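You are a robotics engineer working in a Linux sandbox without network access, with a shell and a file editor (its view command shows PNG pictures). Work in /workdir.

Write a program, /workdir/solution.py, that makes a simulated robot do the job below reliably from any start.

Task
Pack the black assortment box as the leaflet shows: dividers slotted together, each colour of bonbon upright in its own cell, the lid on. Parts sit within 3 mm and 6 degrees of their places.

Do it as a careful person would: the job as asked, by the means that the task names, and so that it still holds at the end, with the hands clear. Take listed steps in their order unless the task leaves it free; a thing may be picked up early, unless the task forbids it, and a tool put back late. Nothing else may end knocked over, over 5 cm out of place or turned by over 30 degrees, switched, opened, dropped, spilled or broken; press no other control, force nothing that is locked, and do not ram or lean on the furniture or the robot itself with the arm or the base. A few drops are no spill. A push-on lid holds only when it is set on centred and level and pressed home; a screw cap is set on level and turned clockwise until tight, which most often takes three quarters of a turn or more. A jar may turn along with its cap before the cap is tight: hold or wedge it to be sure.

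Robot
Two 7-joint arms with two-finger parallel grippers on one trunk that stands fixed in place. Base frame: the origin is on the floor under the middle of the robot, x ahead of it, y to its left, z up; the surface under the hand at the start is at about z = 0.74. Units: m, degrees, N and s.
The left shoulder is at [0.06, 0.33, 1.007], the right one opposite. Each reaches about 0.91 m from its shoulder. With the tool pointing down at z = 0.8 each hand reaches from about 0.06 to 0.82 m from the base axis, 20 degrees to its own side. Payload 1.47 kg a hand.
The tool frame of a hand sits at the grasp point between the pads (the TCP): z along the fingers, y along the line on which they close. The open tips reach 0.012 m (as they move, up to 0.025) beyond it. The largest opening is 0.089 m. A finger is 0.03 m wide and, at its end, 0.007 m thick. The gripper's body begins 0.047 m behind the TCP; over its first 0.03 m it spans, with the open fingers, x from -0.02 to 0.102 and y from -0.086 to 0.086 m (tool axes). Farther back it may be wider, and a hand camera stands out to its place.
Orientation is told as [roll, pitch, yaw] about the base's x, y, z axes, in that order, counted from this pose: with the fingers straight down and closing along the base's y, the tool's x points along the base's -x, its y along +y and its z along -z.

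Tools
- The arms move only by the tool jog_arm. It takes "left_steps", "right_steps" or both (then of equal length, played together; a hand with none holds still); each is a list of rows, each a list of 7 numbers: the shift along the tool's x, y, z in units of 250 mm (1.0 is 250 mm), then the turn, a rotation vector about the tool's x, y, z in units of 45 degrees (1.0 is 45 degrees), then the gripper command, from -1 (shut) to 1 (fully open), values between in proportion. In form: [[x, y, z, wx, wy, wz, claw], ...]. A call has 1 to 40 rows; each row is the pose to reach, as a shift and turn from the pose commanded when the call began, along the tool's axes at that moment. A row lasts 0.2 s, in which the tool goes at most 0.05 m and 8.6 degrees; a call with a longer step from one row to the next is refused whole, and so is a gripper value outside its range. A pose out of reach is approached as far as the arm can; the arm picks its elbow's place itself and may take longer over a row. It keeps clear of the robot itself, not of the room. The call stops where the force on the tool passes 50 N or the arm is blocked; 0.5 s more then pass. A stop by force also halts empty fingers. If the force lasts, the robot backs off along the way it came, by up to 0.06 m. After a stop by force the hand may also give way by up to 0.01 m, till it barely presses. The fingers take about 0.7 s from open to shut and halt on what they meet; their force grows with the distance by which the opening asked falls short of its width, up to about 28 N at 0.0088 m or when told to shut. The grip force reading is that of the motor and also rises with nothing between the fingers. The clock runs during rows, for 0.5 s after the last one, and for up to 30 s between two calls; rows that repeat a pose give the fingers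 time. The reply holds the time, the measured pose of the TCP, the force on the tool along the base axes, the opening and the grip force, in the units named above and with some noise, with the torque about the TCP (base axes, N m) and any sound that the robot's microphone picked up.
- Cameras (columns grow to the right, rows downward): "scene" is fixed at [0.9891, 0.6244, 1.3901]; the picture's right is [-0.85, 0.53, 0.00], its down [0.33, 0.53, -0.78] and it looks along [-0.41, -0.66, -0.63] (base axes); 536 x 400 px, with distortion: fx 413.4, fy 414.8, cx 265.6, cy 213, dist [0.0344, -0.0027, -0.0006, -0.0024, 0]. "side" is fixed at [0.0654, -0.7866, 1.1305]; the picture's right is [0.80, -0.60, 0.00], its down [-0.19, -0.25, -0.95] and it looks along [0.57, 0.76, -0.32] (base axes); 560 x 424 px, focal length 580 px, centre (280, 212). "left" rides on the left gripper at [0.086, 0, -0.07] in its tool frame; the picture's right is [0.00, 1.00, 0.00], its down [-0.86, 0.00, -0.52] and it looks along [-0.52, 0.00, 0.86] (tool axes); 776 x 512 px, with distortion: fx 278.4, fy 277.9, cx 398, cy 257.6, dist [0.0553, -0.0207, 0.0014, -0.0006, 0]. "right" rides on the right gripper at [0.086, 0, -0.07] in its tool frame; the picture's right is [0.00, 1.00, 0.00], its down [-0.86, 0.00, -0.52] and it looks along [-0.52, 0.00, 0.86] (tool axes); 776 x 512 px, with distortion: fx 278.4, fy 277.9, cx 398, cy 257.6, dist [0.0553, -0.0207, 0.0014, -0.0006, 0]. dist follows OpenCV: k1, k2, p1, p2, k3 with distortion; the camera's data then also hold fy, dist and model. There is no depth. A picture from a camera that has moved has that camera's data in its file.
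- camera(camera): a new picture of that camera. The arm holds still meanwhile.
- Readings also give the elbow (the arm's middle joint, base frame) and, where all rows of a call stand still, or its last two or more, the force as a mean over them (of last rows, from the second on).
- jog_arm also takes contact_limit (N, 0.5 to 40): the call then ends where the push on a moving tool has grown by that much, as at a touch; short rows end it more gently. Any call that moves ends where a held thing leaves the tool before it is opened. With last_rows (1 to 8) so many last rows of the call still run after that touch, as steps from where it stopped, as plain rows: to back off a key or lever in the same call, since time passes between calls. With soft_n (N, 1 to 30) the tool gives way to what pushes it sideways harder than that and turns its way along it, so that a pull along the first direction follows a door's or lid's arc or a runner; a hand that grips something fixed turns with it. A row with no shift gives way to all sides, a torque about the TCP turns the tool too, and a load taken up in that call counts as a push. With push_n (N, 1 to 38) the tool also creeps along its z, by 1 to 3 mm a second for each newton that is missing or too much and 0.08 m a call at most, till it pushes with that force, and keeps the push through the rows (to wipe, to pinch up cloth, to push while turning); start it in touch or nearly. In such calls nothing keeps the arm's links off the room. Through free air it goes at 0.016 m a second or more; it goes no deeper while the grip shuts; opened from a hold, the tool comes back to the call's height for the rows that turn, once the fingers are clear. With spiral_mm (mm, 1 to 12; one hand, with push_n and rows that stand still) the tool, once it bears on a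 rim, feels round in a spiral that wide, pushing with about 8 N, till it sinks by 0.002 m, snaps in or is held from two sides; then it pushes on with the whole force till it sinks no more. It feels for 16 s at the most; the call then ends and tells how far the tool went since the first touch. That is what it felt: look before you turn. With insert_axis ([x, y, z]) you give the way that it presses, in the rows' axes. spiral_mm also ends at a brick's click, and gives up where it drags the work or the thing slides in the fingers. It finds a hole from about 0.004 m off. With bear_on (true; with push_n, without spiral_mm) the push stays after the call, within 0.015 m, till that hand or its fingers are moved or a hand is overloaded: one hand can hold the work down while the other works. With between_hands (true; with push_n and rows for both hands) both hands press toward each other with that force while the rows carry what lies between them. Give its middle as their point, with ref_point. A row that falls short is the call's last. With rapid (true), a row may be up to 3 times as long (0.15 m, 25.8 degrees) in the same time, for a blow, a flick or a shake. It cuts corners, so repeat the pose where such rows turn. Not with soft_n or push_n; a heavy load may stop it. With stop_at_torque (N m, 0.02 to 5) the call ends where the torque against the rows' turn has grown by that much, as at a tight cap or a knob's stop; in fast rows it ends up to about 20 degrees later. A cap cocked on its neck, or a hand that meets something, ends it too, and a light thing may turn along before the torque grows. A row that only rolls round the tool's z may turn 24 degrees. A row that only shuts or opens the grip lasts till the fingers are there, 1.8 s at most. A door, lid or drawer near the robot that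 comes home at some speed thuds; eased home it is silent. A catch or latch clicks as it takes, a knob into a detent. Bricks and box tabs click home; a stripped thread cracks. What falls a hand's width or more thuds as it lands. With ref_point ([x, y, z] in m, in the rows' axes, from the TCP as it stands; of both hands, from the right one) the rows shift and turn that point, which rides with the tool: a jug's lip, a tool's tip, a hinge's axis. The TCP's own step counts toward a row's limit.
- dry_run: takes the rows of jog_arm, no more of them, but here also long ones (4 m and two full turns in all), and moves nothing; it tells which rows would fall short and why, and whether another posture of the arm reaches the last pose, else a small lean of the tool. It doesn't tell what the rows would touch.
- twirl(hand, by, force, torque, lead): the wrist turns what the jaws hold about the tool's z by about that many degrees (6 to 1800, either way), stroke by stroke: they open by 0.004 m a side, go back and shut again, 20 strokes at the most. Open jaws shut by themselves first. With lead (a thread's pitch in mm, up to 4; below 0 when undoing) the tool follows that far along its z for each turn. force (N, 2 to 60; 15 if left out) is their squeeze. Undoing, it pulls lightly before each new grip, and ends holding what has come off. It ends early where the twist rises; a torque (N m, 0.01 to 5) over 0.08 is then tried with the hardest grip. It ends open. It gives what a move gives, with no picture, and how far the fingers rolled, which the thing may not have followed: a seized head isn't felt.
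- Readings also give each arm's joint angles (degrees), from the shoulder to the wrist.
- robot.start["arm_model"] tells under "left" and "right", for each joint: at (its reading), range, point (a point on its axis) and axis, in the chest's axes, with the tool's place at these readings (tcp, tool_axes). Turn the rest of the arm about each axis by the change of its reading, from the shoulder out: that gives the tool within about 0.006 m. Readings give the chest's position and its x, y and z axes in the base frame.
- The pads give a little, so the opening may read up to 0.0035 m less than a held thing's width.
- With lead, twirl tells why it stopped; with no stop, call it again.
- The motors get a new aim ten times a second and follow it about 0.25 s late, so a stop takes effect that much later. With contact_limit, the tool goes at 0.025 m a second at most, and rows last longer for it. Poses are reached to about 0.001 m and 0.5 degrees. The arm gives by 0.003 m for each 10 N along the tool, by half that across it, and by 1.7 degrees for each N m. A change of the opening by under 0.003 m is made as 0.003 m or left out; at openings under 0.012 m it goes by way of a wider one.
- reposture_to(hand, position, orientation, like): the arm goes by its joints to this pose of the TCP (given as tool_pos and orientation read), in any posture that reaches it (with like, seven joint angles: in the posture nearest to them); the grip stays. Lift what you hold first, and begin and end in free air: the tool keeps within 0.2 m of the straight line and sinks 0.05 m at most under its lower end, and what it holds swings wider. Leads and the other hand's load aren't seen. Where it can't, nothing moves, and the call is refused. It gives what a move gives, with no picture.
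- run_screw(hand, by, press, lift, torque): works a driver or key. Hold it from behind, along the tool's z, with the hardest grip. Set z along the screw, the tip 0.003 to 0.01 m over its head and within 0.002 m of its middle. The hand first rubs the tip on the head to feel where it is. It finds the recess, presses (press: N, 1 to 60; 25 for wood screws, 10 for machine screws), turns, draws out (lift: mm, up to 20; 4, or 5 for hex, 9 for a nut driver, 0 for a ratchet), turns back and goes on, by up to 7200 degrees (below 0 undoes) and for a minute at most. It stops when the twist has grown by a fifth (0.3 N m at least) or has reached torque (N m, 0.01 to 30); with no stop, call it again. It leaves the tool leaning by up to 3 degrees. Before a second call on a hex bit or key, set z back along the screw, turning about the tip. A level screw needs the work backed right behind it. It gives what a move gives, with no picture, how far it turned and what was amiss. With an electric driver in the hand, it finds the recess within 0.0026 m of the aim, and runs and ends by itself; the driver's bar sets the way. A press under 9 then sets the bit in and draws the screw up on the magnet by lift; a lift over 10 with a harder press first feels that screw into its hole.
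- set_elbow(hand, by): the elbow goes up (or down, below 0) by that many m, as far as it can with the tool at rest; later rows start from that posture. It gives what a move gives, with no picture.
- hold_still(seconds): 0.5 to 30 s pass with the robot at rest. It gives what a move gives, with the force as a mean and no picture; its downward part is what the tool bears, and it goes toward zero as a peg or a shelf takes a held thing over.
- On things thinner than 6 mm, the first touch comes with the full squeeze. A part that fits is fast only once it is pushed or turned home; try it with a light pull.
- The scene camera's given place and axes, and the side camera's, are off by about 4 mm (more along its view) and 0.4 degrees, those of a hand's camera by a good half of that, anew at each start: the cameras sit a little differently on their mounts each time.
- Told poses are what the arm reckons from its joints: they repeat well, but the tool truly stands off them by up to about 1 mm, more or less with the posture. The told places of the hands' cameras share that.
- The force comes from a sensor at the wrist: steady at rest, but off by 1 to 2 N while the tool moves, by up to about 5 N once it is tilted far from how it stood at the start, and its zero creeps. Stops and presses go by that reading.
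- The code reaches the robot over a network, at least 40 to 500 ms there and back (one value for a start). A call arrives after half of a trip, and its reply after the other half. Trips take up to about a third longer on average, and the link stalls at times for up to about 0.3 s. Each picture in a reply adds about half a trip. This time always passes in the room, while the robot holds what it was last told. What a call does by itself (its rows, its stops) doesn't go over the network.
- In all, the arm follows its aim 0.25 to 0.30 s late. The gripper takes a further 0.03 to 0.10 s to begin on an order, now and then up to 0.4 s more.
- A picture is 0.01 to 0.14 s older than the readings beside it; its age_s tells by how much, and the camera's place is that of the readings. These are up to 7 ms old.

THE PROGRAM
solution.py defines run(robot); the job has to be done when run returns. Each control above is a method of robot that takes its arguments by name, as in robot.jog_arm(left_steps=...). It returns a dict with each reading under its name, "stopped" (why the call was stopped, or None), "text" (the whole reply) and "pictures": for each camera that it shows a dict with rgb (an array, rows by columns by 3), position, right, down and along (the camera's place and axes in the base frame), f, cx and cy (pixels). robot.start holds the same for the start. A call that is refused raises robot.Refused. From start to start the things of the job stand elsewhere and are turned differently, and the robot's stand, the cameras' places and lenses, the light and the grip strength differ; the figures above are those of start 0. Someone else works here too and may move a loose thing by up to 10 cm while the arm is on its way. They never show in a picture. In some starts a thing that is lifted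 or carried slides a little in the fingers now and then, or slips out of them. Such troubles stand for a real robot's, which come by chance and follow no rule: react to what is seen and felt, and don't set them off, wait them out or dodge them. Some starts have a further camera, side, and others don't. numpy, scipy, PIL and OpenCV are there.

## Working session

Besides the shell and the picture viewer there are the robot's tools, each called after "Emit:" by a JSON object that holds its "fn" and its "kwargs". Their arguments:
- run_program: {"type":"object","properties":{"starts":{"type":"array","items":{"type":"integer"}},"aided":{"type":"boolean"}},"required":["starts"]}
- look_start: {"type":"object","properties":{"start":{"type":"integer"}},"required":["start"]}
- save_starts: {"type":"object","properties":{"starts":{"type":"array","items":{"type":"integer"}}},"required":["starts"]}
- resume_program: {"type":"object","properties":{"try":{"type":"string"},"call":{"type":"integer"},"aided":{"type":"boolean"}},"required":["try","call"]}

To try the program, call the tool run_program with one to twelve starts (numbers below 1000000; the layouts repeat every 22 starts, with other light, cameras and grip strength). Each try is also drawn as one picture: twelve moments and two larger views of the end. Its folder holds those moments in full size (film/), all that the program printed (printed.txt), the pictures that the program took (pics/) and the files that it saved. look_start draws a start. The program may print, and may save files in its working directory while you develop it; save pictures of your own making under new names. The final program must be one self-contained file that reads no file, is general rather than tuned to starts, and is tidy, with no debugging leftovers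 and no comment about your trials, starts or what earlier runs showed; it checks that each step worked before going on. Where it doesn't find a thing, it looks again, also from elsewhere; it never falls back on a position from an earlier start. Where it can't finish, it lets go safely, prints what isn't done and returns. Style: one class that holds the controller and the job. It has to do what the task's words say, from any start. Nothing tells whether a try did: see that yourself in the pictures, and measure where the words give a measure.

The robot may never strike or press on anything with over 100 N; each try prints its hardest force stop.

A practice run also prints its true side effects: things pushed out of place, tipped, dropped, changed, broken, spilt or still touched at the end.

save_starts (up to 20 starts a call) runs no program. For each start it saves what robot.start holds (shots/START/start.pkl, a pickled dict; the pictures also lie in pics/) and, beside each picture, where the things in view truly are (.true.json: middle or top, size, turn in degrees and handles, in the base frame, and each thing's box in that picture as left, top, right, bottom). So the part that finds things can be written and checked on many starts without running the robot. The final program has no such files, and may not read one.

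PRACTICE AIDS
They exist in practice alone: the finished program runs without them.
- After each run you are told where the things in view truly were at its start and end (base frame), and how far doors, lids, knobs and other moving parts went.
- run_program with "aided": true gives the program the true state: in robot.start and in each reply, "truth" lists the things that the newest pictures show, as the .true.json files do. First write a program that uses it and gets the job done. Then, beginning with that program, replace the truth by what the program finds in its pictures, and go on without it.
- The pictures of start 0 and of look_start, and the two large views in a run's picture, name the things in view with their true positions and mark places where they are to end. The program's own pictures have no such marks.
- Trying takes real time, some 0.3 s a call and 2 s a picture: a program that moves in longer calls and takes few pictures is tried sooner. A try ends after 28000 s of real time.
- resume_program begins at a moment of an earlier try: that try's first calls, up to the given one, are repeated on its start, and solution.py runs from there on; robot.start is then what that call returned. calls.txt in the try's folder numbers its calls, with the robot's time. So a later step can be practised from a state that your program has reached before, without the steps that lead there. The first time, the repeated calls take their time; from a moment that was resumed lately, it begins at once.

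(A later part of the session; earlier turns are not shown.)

```bash
cd /workdir; mkdir -p tools view; cat > tools/summ.py <<'E'
import pickle,json,glob,sys,os
import numpy as np
for s in range(40):
    d=pickle.load(open(f'shots/{s}/start.pkl','rb'))
    th={}
    for f in glob.glob(f'shots/{s}/pics/*.true.json'):
        for t in json.load(open(f))['things']:
            th[(t['name'],tuple(t['centre']))]=t
    print('== start',s,list(d['pictures']),[p['rgb'].shape[:2] for p in d['pictures'].values()],d['pictures']['left']['f'],d['left_tool_pos'],d['right_tool_pos'])
    for k in sorted(th):
        t=th[k]
        if s<22 or 'box' in t['name']: print('   %-20s'%t['name'],t['centre'],t['size'],t['yaw'],t['tilt'],t['foot_top_z'])
E
python3 tools/summ.py | head -200
```

```text
== start 0 ['scene', 'right', 'left', 'side'] [(400, 536), (512, 776), (512, 776), (424, 560)] 278.4 [0.4433, 0.1312, 1.0526] [0.4201, -0.1925, 1.0134]
   apricot bonbon       [0.546, -0.053, 0.753] [0.029, 0.028, 0.026] -141.0 0 [0.74, 0.765]
   assortment box       [0.653, -0.04, 0.751] [0.14, 0.098, 0.022] -90.0 0 [0.74, 0.762]
   blueberry bonbon     [0.605, -0.275, 0.761] [0.029, 0.028, 0.026] -85.0 0 [0.748, 0.773]
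   cherry bonbon        [0.786, -0.134, 0.753] [0.029, 0.028, 0.026] -52.0 0 [0.74, 0.765]
   clear gift lid       [0.745, 0.262, 0.766] [0.138, 0.096, 0.052] -100.0 0 [0.74, 0.792]
   coconut bonbon       [0.462, -0.385, 0.753] [0.029, 0.028, 0.026] -57.0 0 [0.74, 0.765]
   divider holder       [0.596, 0.202, 0.746] [0.144, 0.11, 0.012] -92.0 0 [0.74, 0.752]
   espresso bonbon      [0.606, -0.443, 0.753] [0.029, 0.028, 0.026] -84.0 0 [0.74, 0.765]
   lemon bonbon         [0.432, 0.042, 0.753] [0.029, 0.028, 0.026] 23.0 0 [0.74, 0.765]
   lime bonbon          [0.523, -0.296, 0.761] [0.029, 0.028, 0.026] -30.0 0 [0.748, 0.773]
   long divider         [0.636, 0.201, 0.755] [0.123, 0.002, 0.022] -92.0 0 [0.744, 0.766]
   marble slab          [0.572, -0.251, 0.744] [0.22, 0.124, 0.008] -85.0 0 [0.74, 0.748]
   rose bonbon          [0.538, -0.226, 0.761] [0.029, 0.028, 0.026] -85.0 0 [0.748, 0.773]
   short divider        [0.556, 0.203, 0.755] [0.081, 0.002, 0.022] -92.0 0 [0.744, 0.766]
   short divider        [0.596, 0.202, 0.755] [0.081, 0.002, 0.022] -92.0 0 [0.744, 0.766]
== start 1 ['scene', 'right', 'left', 'side'] [(400, 536), (512, 776), (512, 776), (424, 560)] 278.4 [0.4717, 0.2506, 1.0075] [0.4259, -0.1811, 1.0126]
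   apricot bonbon       [0.761, -0.155, 0.753] [0.029, 0.028, 0.026] -21.0 0 [0.74, 0.765]
   assortment box       [0.653, 0.06, 0.751] [0.14, 0.098, 0.022] -90.0 0 [0.74, 0.762]
   blueberry bonbon     [0.661, -0.239, 0.761] [0.029, 0.028, 0.026] -86.0 0 [0.748, 0.773]
   cherry bonbon        [0.451, -0.099, 0.753] [0.029, 0.028, 0.026] 120.0 0 [0.74, 0.765]
   clear gift lid       [0.835, 0.293, 0.766] [0.138, 0.096, 0.052] -64.0 0 [0.74, 0.792]
   coconut bonbon       [0.758, 0.052, 0.753] [0.029, 0.028, 0.026] -107.0 0 [0.74, 0.765]
   divider holder       [0.648, 0.267, 0.746] [0.144, 0.11, 0.012] -103.0 0 [0.74, 0.752]
   espresso bonbon      [0.644, -0.179, 0.761] [0.029, 0.028, 0.026] 162.0 0 [0.748, 0.773]
   lemon bonbon         [0.506, 0.022, 0.753] [0.029, 0.028, 0.026] 22.0 0 [0.74, 0.765]
   lime bonbon          [0.607, -0.287, 0.761] [0.029, 0.028, 0.026] -103.0 0 [0.748, 0.773]
   long divider         [0.687, 0.258, 0.755] [0.123, 0.002, 0.022] -103.0 0 [0.744, 0.766]
   marble slab          [0.629, -0.214, 0.744] [0.22, 0.124, 0.008] -86.0 0 [0.74, 0.748]
   rose bonbon          [0.596, -0.189, 0.761] [0.029, 0.028, 0.026] -86.0 0 [0.748, 0.773]
   short divider        [0.609, 0.275, 0.755] [0.081, 0.002, 0.022] -103.0 0 [0.744, 0.766]
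   short divider        [0.648, 0.267, 0.755] [0.081, 0.002, 0.022] -103.0 0 [0.744, 0.766]
== start 2 ['scene', 'right', 'left', 'side'] [(400, 536), (512, 776), (512, 776), (424, 560)] 278.4 [0.422, 0.1904, 1.0292] [0.4426, -0.1357, 1.0481]
   apricot bonbon       [0.69, -0.147, 0.761] [0.029, 0.028, 0.026] -61.0 0 [0.748, 0.773]
   assortment box       [0.653, 0.06, 0.751] [0.14, 0.098, 0.022] -90.0 0 [0.74, 0.762]
   blueberry bonbon     [0.669, -0.23, 0.761] [0.029, 0.028, 0.026] -89.0 0 [0.748, 0.773]
   cherry bonbon        [0.677, -0.39, 0.753] [0.029, 0.028, 0.026] -46.0 0 [0.74, 0.765]
   clear gift lid       [0.822, 0.342, 0.766] [0.138, 0.096, 0.052] -113.0 0 [0.74, 0.792]
   coconut bonbon       [0.768, 0.077, 0.753] [0.029, 0.028, 0.026] 175.0 0 [0.74, 0.765]
   divider holder       [0.598, 0.258, 0.746] [0.144, 0.11, 0.012] -75.0 0 [0.74, 0.752]
   espresso bonbon      [0.415, 0.019, 0.753] [0.029, 0.028, 0.026] -165.0 0 [0.74, 0.765]
   lemon bonbon         [0.471, -0.175, 0.753] [0.029, 0.028, 0.026] 144.0 0 [0.74, 0.765]
   lime bonbon          [0.74, -0.332, 0.753] [0.029, 0.028, 0.026] -60.0 0 [0.74, 0.765]
   long divider         [0.637, 0.268, 0.755] [0.123, 0.002, 0.022] -75.0 0 [0.744, 0.766]
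   marble slab          [0.638, -0.203, 0.744] [0.22, 0.124, 0.008] -89.0 0 [0.74, 0.748]
   rose bonbon          [0.607, -0.176, 0.761] [0.029, 0.028, 0.026] -89.0 0 [0.748, 0.773]
   short divider        [0.559, 0.248, 0.755] [0.081, 0.002, 0.022] -75.0 0 [0.744, 0.766]
   short divider        [0.598, 0.258, 0.755] [0.081, 0.002, 0.022] -75.0 0 [0.744, 0.766]
== start 3 ['scene', 'right', 'left', 'side'] [(400, 536), (512, 776), (512, 776), (424, 560)] 278.4 [0.4229, 0.2676, 1.0116] [0.4541, -0.1848, 0.9982]
   apricot bonbon       [0.499, -0.317, 0.753] [0.029, 0.028, 0.026] 23.0 0 [0.74, 0.765]
   assortment box       [0.653, 0.06, 0.751] [0.14, 0.098, 0.022] -90.0 0 [0.74, 0.762]
   blueberry bonbon     [0.664, -0.212, 0.761] [0.029, 0.028, 0.026] -90.0 0 [0.748, 0.773]
   cherry bonbon        [0.672, -0.054, 0.753] [0.029, 0.028, 0.026] -100.0 0 [0.74, 0.765]
   clear gift lid       [0.804, 0.277, 0.766] [0.138, 0.096, 0.052] -112.0 0 [0.74, 0.792]
   coconut bonbon       [0.561, -0.218, 0.757] [0.029, 0.028, 0.026] -105.0 27 [0.738, 0.777]
   divider holder       [0.549, 0.285, 0.746] [0.144, 0.11, 0.012] -103.0 0 [0.74, 0.752]
   espresso bonbon      [0.584, -0.09, 0.761] [0.029, 0.028, 0.026] 138.0 0 [0.748, 0.773]
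   lemon bonbon         [0.783, -0.102, 0.753] [0.029, 0.028, 0.026] 72.0 0 [0.74, 0.765]
   lime bonbon          [0.428, 0.004, 0.753] [0.029, 0.028, 0.026] 35.0 0 [0.74, 0.765]
   long divider         [0.588, 0.276, 0.755] [0.123, 0.002, 0.022] -103.0 0 [0.744, 0.766]
   marble slab          [0.633, -0.185, 0.744] [0.22, 0.124, 0.008] -90.0 0 [0.74, 0.748]
   rose bonbon          [0.602, -0.158, 0.761] [0.029, 0.028, 0.026] -90.0 0 [0.748, 0.773]
   short divider        [0.51, 0.293, 0.755] [0.081, 0.002, 0.022] -103.0 0 [0.744, 0.766]
   short divider        [0.549, 0.285, 0.755] [0.081, 0.002, 0.022] -103.0 0 [0.744, 0.766]
== start 4 ['scene', 'right', 'left', 'side'] [(400, 536), (512, 776), (512, 776), (424, 560)] 278.4 [0.4283, 0.1753, 1.0433] [0.4141, -0.207, 1.0543]
   apricot bonbon       [0.436, -0.193, 0.753] [0.029, 0.028, 0.026] 14.0 0 [0.74, 0.765]
   assortment box       [0.603, -0.04, 0.751] [0.14, 0.098, 0.022] -90.0 0 [0.74, 0.762]
   blueberry bonbon     [0.614, -0.312, 0.761] [0.029, 0.028, 0.026] -90.0 0 [0.748, 0.773]
   cherry bonbon        [0.421, -0.117, 0.753] [0.029, 0.028, 0.026] -171.0 0 [0.74, 0.765]
   clear gift lid       [0.775, 0.239, 0.766] [0.138, 0.096, 0.052] -160.0 0 [0.74, 0.792]
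   coconut bonbon       [0.72, -0.188, 0.753] [0.029, 0.028, 0.026] -122.0 0 [0.74, 0.765]
   divider holder       [0.586, 0.178, 0.746] [0.144, 0.11, 0.012] -103.0 0 [0.74, 0.752]
   espresso bonbon      [0.489, 0.002, 0.753] [0.029, 0.028, 0.026] 165.0 0 [0.74, 0.765]
   lemon bonbon         [0.717, -0.04, 0.753] [0.029, 0.028, 0.026] -49.0 0 [0.74, 0.765]
   lime bonbon          [0.611, -0.478, 0.753] [0.029, 0.028, 0.026] -111.0 0 [0.74, 0.765]
   long divider         [0.625, 0.169, 0.755] [0.123, 0.002, 0.022] -103.0 0 [0.744, 0.766]
   marble slab          [0.583, -0.285, 0.744] [0.22, 0.124, 0.008] -90.0 0 [0.74, 0.748]
   rose bonbon          [0.552, -0.258, 0.761] [0.029, 0.028, 0.026] -90.0 0 [0.748, 0.773]
   short divider        [0.547, 0.187, 0.755] [0.081, 0.002, 0.022] -103.0 0 [0.744, 0.766]
   short divider        [0.586, 0.178, 0.755] [0.081, 0.002, 0.022] -103.0 0 [0.744, 0.766]
== start 5 ['scene', 'right', 'left', 'side'] [(400, 536), (512, 776), (512, 776), (424, 560)] 278.4 [0.3929, 0.2449, 1.0833] [0.3873, -0.0606, 1.069]
   apricot bonbon       [0.494, 0.146, 0.753] [0.029, 0.028, 0.026] 38.0 0 [0.74, 0.765]
   assortment box       [0.653, 0.06, 0.751] [0.14, 0.098, 0.022] -90.0 0 [0.74, 0.762]
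   blueberry bonbon     [0.664, -0.212, 0.761] [0.029, 0.028, 0.026] -90.0 0 [0.748, 0.773]
   cherry bonbon        [0.499, -0.112, 0.753] [0.029, 0.028, 0.026] 136.0 0 [0.74, 0.765]
   clear gift lid       [0.737, 0.366, 0.766] [0.138, 0.096, 0.052] -68.0 0 [0.74, 0.792]
   coconut bonbon       [0.797, -0.349, 0.753] [0.029, 0.028, 0.026] 94.0 0 [0.74, 0.765]
   divider holder       [0.552, 0.29, 0.746] [0.144, 0.11, 0.012] -107.0 0 [0.74, 0.752]
   espresso bonbon      [0.747, -0.127, 0.753] [0.029, 0.028, 0.026] 64.0 0 [0.74, 0.765]
   lemon bonbon         [0.4, -0.178, 0.753] [0.029, 0.028, 0.026] -109.0 0 [0.74, 0.765]
   lime bonbon          [0.543, 0.085, 0.753] [0.029, 0.028, 0.026] -59.0 0 [0.74, 0.765]
   long divider         [0.59, 0.278, 0.755] [0.123, 0.002, 0.022] -107.0 0 [0.744, 0.766]
   marble slab          [0.633, -0.185, 0.744] [0.22, 0.124, 0.008] -90.0 0 [0.74, 0.748]
   rose bonbon          [0.602, -0.158, 0.761] [0.029, 0.028, 0.026] -90.0 0 [0.748, 0.773]
   short divider        [0.513, 0.301, 0.755] [0.081, 0.002, 0.022] -107.0 0 [0.744, 0.766]
   short divider        [0.552, 0.29, 0.755] [0.081, 0.002, 0.022] -107.0 0 [0.744, 0.766]
== start 6 ['scene', 'right', 'left', 'side'] [(400, 536), (512, 776), (512, 776), (424, 560)] 278.4 [0.4317, 0.2518, 1.0012] [0.454, -0.0899, 0.9992]
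   apricot bonbon       [0.502, 0.07, 0.753] [0.029, 0.028, 0.026] -78.0 0 [0.74, 0.765]
   assortment box       [0.603, 0.11, 0.751] [0.14, 0.098, 0.022] -90.0 0 [0.74, 0.762]
   blueberry bonbon     [0.614, -0.162, 0.761] [0.029, 0.028, 0.026] -90.0 0 [0.748, 0.773]
   cherry bonbon        [0.486, -0.274, 0.753] [0.029, 0.028, 0.026] -96.0 0 [0.74, 0.765]
   clear gift lid       [0.843, 0.292, 0.766] [0.138, 0.096, 0.052] 168.0 0 [0.74, 0.792]
   coconut bonbon       [0.493, -0.127, 0.753] [0.029, 0.028, 0.026] -7.0 0 [0.74, 0.765]
   divider holder       [0.594, 0.297, 0.746] [0.144, 0.11, 0.012] -64.0 0 [0.74, 0.752]
   espresso bonbon      [0.717, -0.012, 0.753] [0.029, 0.028, 0.026] 5.0 0 [0.74, 0.765]
   lemon bonbon         [0.449, 0.051, 0.753] [0.029, 0.028, 0.026] -3.0 0 [0.74, 0.765]
   lime bonbon          [0.704, -0.228, 0.753] [0.029, 0.028, 0.026] 164.0 0 [0.74, 0.765]
   long divider         [0.63, 0.314, 0.755] [0.123, 0.002, 0.022] -64.0 0 [0.744, 0.766]
   marble slab          [0.583, -0.135, 0.744] [0.22, 0.124, 0.008] -90.0 0 [0.74, 0.748]
   rose bonbon          [0.552, -0.108, 0.761] [0.029, 0.028, 0.026] -90.0 0 [0.748, 0.773]
   short divider        [0.558, 0.279, 0.755] [0.081, 0.002, 0.022] -64.0 0 [0.744, 0.766]
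   short divider        [0.594, 0.297, 0.755] [0.081, 0.002, 0.022] -64.0 0 [0.744, 0.766]
== start 7 ['scene', 'right', 'left', 'side'] [(400, 536), (512, 776), (512, 776), (424, 560)] 278.4 [0.4195, 0.1955, 1.027] [0.4392, -0.144, 1.0156]
   apricot bonbon       [0.731, -0.206, 0.753] [0.029, 0.028, 0.026] -22.0 0 [0.74, 0.765]
   assortment box       [0.653, 0.06, 0.751] [0.14, 0.098, 0.022] -90.0 0 [0.74, 0.762]
   blueberry bonbon     [0.664, -0.212, 0.761] [0.029, 0.028, 0.026] -90.0 0 [0.748, 0.773]
   cherry bonbon        [0.425, -0.193, 0.753] [0.029, 0.028, 0.026] 94.0 0 [0.74, 0.765]
   clear gift lid       [0.826, 0.349, 0.766] [0.138, 0.096, 0.052] 27.0 0 [0.74, 0.792]
   coconut bonbon       [0.493, -0.07, 0.753] [0.029, 0.028, 0.026] -168.0 0 [0.74, 0.765]
   divider holder       [0.588, 0.27, 0.746] [0.144, 0.11, 0.012] -67.0 0 [0.74, 0.752]
   espresso bonbon      [0.533, 0.083, 0.753] [0.029, 0.028, 0.026] 156.0 0 [0.74, 0.765]
   lemon bonbon         [0.755, 0.077, 0.753] [0.029, 0.028, 0.026] -164.0 0 [0.74, 0.765]
   lime bonbon          [0.562, -0.324, 0.753] [0.029, 0.028, 0.026] -142.0 0 [0.74, 0.765]
   long divider         [0.624, 0.286, 0.755] [0.123, 0.002, 0.022] -67.0 0 [0.744, 0.766]
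   marble slab          [0.633, -0.185, 0.744] [0.22, 0.124, 0.008] -90.0 0 [0.74, 0.748]
   rose bonbon          [0.602, -0.158, 0.761] [0.029, 0.028, 0.026] -90.0 0 [0.748, 0.773]
   short divider        [0.551, 0.255, 0.755] [0.081, 0.002, 0.022] -67.0 0 [0.744, 0.766]
   short divider        [0.588, 0.27, 0.755] [0.081, 0.002, 0.022] -67.0 0 [0.744, 0.766]
== start 8 ['scene', 'right', 'left', 'side'] [(400, 536), (512, 776), (512, 776), (424, 560)] 278.4 [0.451, 0.2869, 1.0103] [0.3854, -0.0702, 1.0662]
   apricot bonbon       [0.708, 0.142, 0.753] [0.029, 0.028, 0.026] -175.0 0 [0.74, 0.765]
   assortment box       [0.603, 0.11, 0.751] [0.14, 0.098, 0.022] -90.0 0 [0.74, 0.762]
   blueberry bonbon     [0.569, -0.157, 0.761] [0.029, 0.028, 0.026] -101.0 0 [0.748, 0.773]
   cherry bonbon        [0.686, -0.216, 0.753] [0.029, 0.028, 0.026] -73.0 0 [0.74, 0.765]
   clear gift lid       [0.791, 0.323, 0.766] [0.138, 0.096, 0.052] -162.0 0 [0.74, 0.792]
   coconut bonbon       [0.614, 0.241, 0.753] [0.029, 0.028, 0.026] 132.0 0 [0.74, 0.765]
   divider holder       [0.594, 0.358, 0.746] [0.144, 0.11, 0.012] -98.0 0 [0.74, 0.752]
   espresso bonbon      [0.525, -0.015, 0.761] [0.029, 0.028, 0.026] 157.0 0 [0.748, 0.773]
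   lemon bonbon         [0.493, 0.047, 0.753] [0.029, 0.028, 0.026] -103.0 0 [0.74, 0.765]
   lime bonbon          [0.583, -0.29, 0.753] [0.029, 0.028, 0.026] 155.0 0 [0.74, 0.765]
   long divider         [0.633, 0.353, 0.755] [0.123, 0.002, 0.022] -98.0 0 [0.744, 0.766]
   marble slab          [0.543, -0.125, 0.744] [0.22, 0.124, 0.008] -101.0 0 [0.74, 0.748]
   rose bonbon          [0.518, -0.092, 0.761] [0.029, 0.028, 0.026] -101.0 0 [0.748, 0.773]
   short divider        [0.554, 0.363, 0.755] [0.081, 0.002, 0.022] -98.0 0 [0.744, 0.766]
   short divider        [0.594, 0.358, 0.755] [0.081, 0.002, 0.022] -98.0 0 [0.744, 0.766]
== start 9 ['scene', 'right', 'left', 'side'] [(400, 536), (512, 776), (512, 776), (424, 560)] 278.4 [0.4531, 0.0943, 1.0339] [0.3701, -0.2778, 1.0851]
   apricot bonbon       [0.57, -0.288, 0.761] [0.029, 0.028, 0.026] -124.0 0 [0.748, 0.773]
   assortment box       [0.603, 0.01, 0.751] [0.14, 0.098, 0.022] -90.0 0 [0.74, 0.762]
   blueberry bonbon     [0.637, -0.222, 0.761] [0.029, 0.028, 0.026] -86.0 0 [0.748, 0.773]
   cherry bonbon        [0.492, -0.084, 0.753] [0.029, 0.028, 0.026] 40.0 0 [0.74, 0.765]
   clear gift lid       [0.732, 0.296, 0.766] [0.138, 0.096, 0.052] -116.0 0 [0.74, 0.792]
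   coconut bonbon       [0.712, -0.295, 0.753] [0.029, 0.028, 0.026] -11.0 0 [0.74, 0.765]
   divider holder       [0.525, 0.231, 0.746] [0.144, 0.11, 0.012] -85.0 0 [0.74, 0.752]
   espresso bonbon      [0.726, -0.37, 0.753] [0.029, 0.028, 0.026] -112.0 0 [0.74, 0.765]
   lemon bonbon         [0.467, -0.291, 0.753] [0.029, 0.028, 0.026] -29.0 0 [0.74, 0.765]
   lime bonbon          [0.648, -0.392, 0.753] [0.029, 0.028, 0.026] -48.0 0 [0.74, 0.765]
   long divider         [0.565, 0.235, 0.755] [0.123, 0.002, 0.022] -85.0 0 [0.744, 0.766]
   marble slab          [0.605, -0.197, 0.744] [0.22, 0.124, 0.008] -86.0 0 [0.74, 0.748]
   rose bonbon          [0.572, -0.173, 0.761] [0.029, 0.028, 0.026] -86.0 0 [0.748, 0.773]
   short divider        [0.486, 0.227, 0.755] [0.081, 0.002, 0.022] -85.0 0 [0.744, 0.766]
   short divider        [0.525, 0.231, 0.755] [0.081, 0.002, 0.022] -85.0 0 [0.744, 0.766]
== start 10 ['scene', 'right', 'left', 'side'] [(400, 536), (512, 776), (512, 776), (424, 560)] 278.4 [0.3894, 0.0422, 1.0706] [0.4546, -0.3427, 0.9818]
   apricot bonbon       [0.673, -0.326, 0.753] [0.029, 0.028, 0.026] 118.0 0 [0.74, 0.765]
   assortment box       [0.603, -0.09, 0.751] [0.14, 0.098, 0.022] -90.0 0 [0.74, 0.762]
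   blueberry bonbon     [0.614, -0.362, 0.761] [0.029, 0.028, 0.026] -90.0 0 [0.748, 0.773]
   cherry bonbon        [0.701, -0.189, 0.753] [0.029, 0.028, 0.026] -68.0 0 [0.74, 0.765]
   clear gift lid       [0.704, 0.206, 0.766] [0.138, 0.096, 0.052] -112.0 0 [0.74, 0.792]
   coconut bonbon       [0.624, -0.561, 0.753] [0.029, 0.028, 0.026] 118.0 0 [0.74, 0.765]
   divider holder       [0.538, 0.119, 0.746] [0.144, 0.11, 0.012] -77.0 0 [0.74, 0.752]
   espresso bonbon      [0.455, -0.119, 0.753] [0.029, 0.028, 0.026] 135.0 0 [0.74, 0.765]
   leaflet              [0.858, -0.219, 0.873] [0.42, 0.193, 0.265] -89.0 0 [0.74, 1.005]
   lemon bonbon         [0.714, -0.261, 0.753] [0.029, 0.028, 0.026] -68.0 0 [0.74, 0.765]
   lime bonbon          [0.698, -0.456, 0.753] [0.029, 0.028, 0.026] -131.0 0 [0.74, 0.765]
   long divider         [0.577, 0.128, 0.755] [0.123, 0.002, 0.022] -77.0 0 [0.744, 0.766]
   marble slab          [0.583, -0.335, 0.744] [0.22, 0.124, 0.008] -90.0 0 [0.74, 0.748]
   rose bonbon          [0.552, -0.308, 0.761] [0.029, 0.028, 0.026] -90.0 0 [0.748, 0.773]
   short divider        [0.499, 0.11, 0.755] [0.081, 0.002, 0.022] -77.0 0 [0.744, 0.766]
   short divider        [0.538, 0.119, 0.755] [0.081, 0.002, 0.022] -77.0 0 [0.744, 0.766]
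== start 11 ['scene', 'right', 'left', 'side'] [(400, 536), (512, 776), (512, 776), (424, 560)] 278.4 [0.4242, 0.3245, 1.0268] [0.3881, -0.052, 1.0685]
   apricot bonbon       [0.478, 0.116, 0.753] [0.029, 0.028, 0.026] 102.0 0 [0.74, 0.765]
   assortment box       [0.603, 0.11, 0.751] [0.14, 0.098, 0.022] -90.0 0 [0.74, 0.762]
   blueberry bonbon     [0.614, -0.162, 0.761] [0.029, 0.028, 0.026] -90.0 0 [0.748, 0.773]
   cherry bonbon        [0.386, -0.11, 0.753] [0.029, 0.028, 0.026] 177.0 0 [0.74, 0.765]
   clear gift lid       [0.871, 0.303, 0.766] [0.138, 0.096, 0.052] -83.0 0 [0.74, 0.792]
   coconut bonbon       [0.373, -0.064, 0.753] [0.029, 0.028, 0.026] 12.0 0 [0.74, 0.765]
   divider holder       [0.605, 0.314, 0.746] [0.144, 0.11, 0.012] -75.0 0 [0.74, 0.752]
   espresso bonbon      [0.693, -0.25, 0.753] [0.029, 0.028, 0.026] -50.0 0 [0.74, 0.765]
   lemon bonbon         [0.694, -0.148, 0.753] [0.029, 0.028, 0.026] -76.0 0 [0.74, 0.765]
   lime bonbon          [0.369, 0.094, 0.753] [0.029, 0.028, 0.026] 64.0 0 [0.74, 0.765]
   long divider         [0.643, 0.325, 0.755] [0.123, 0.002, 0.022] -75.0 0 [0.744, 0.766]
   marble slab          [0.583, -0.135, 0.744] [0.22, 0.124, 0.008] -90.0 0 [0.74, 0.748]
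   rose bonbon          [0.552, -0.108, 0.761] [0.029, 0.028, 0.026] -90.0 0 [0.748, 0.773]
   short divider        [0.566, 0.303, 0.755] [0.081, 0.002, 0.022] -75.0 0 [0.744, 0.766]
   short divider        [0.605, 0.314, 0.755] [0.081, 0.002, 0.022] -75.0 0 [0.744, 0.766]
== start 12 ['scene', 'right', 'left', 'side'] [(400, 536), (512, 776), (512, 776), (424, 560)] 278.4 [0.5315, 0.1993, 0.9867] [0.5402, -0.2458, 0.989]
   apricot bonbon       [0.755, -0.046, 0.753] [0.029, 0.028, 0.026] -81.0 0 [0.74, 0.765]
   assortment box       [0.653, -0.04, 0.751] [0.14, 0.098, 0.022] -90.0 0 [0.74, 0.762]
   blueberry bonbon     [0.664, -0.312, 0.761] [0.029, 0.028, 0.026] -90.0 0 [0.748, 0.773]
   cherry bonbon        [0.448, -0.287, 0.753] [0.029, 0.028, 0.026] -60.0 0 [0.74, 0.765]
   clear gift lid       [0.793, 0.192, 0.766] [0.138, 0.096, 0.052] -12.0 0 [0.74, 0.792]
   coconut bonbon       [0.491, -0.178, 0.753] [0.029, 0.028, 0.026] -162.0 0 [0.74, 0.765]Traceback (most recent call last):
  File "/workdir/tools/summ.py", line 12, in <module>
    if s<22 or 'box' in t['name']: print('   %-20s'%t['name'],t['centre'],t['size'],t['yaw'],t['tilt'],t['foot_top_z'])
                                   ~~~~~^^^^^^^^^^^^^^^^^^^^^^^^^^^^^^^^^^^^^^^^^^^^^^^^^^^^^^^^^^^^^^^^^^^^^^^^^^^^^^^
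BrokenPipeError: [Errno 32] Broken pipe
```

```bash
cd /workdir; cat > tools/mont.py <<'E'
import pickle,sys,cv2,numpy as np
def mont(ims,cols,w=None):
    H=max(i.shape[0] for i in ims);W=max(i.shape[1] for i in ims)
    rows=(len(ims)+cols-1)//cols
    o=np.zeros((rows*H,cols*W,3),np.uint8)
    for k,i in enumerate(ims):
        o[k//cols*H:k//cols*H+i.shape[0],k%cols*W:k%cols*W+i.shape[1]]=i
    return o
if __name__=='__main__':
    cam=sys.argv[1];a,b=int(sys.argv[2]),int(sys.argv[3])
    ims=[]
    for s in range(a,b):
        d=pickle.load(open(f'shots/{s}/start.pkl','rb'))
        if cam in d['pictures']:
            i=np.ascontiguousarray(d['pictures'][cam]['rgb'][...,::-1]);cv2.putText(i,str(s),(5,20),0,0.7,(0,0,255),2);ims.append(i)
    cv2.imwrite('view/m.png' if len(sys.argv)<6 else sys.argv[5],mont(ims,int(sys.argv[4])))
E
python3 tools/mont.py scene 0 12 3 view/m1.png; python3 tools/mont.py side 0 12 3 view/m2.png
```

```text
(no output)
```

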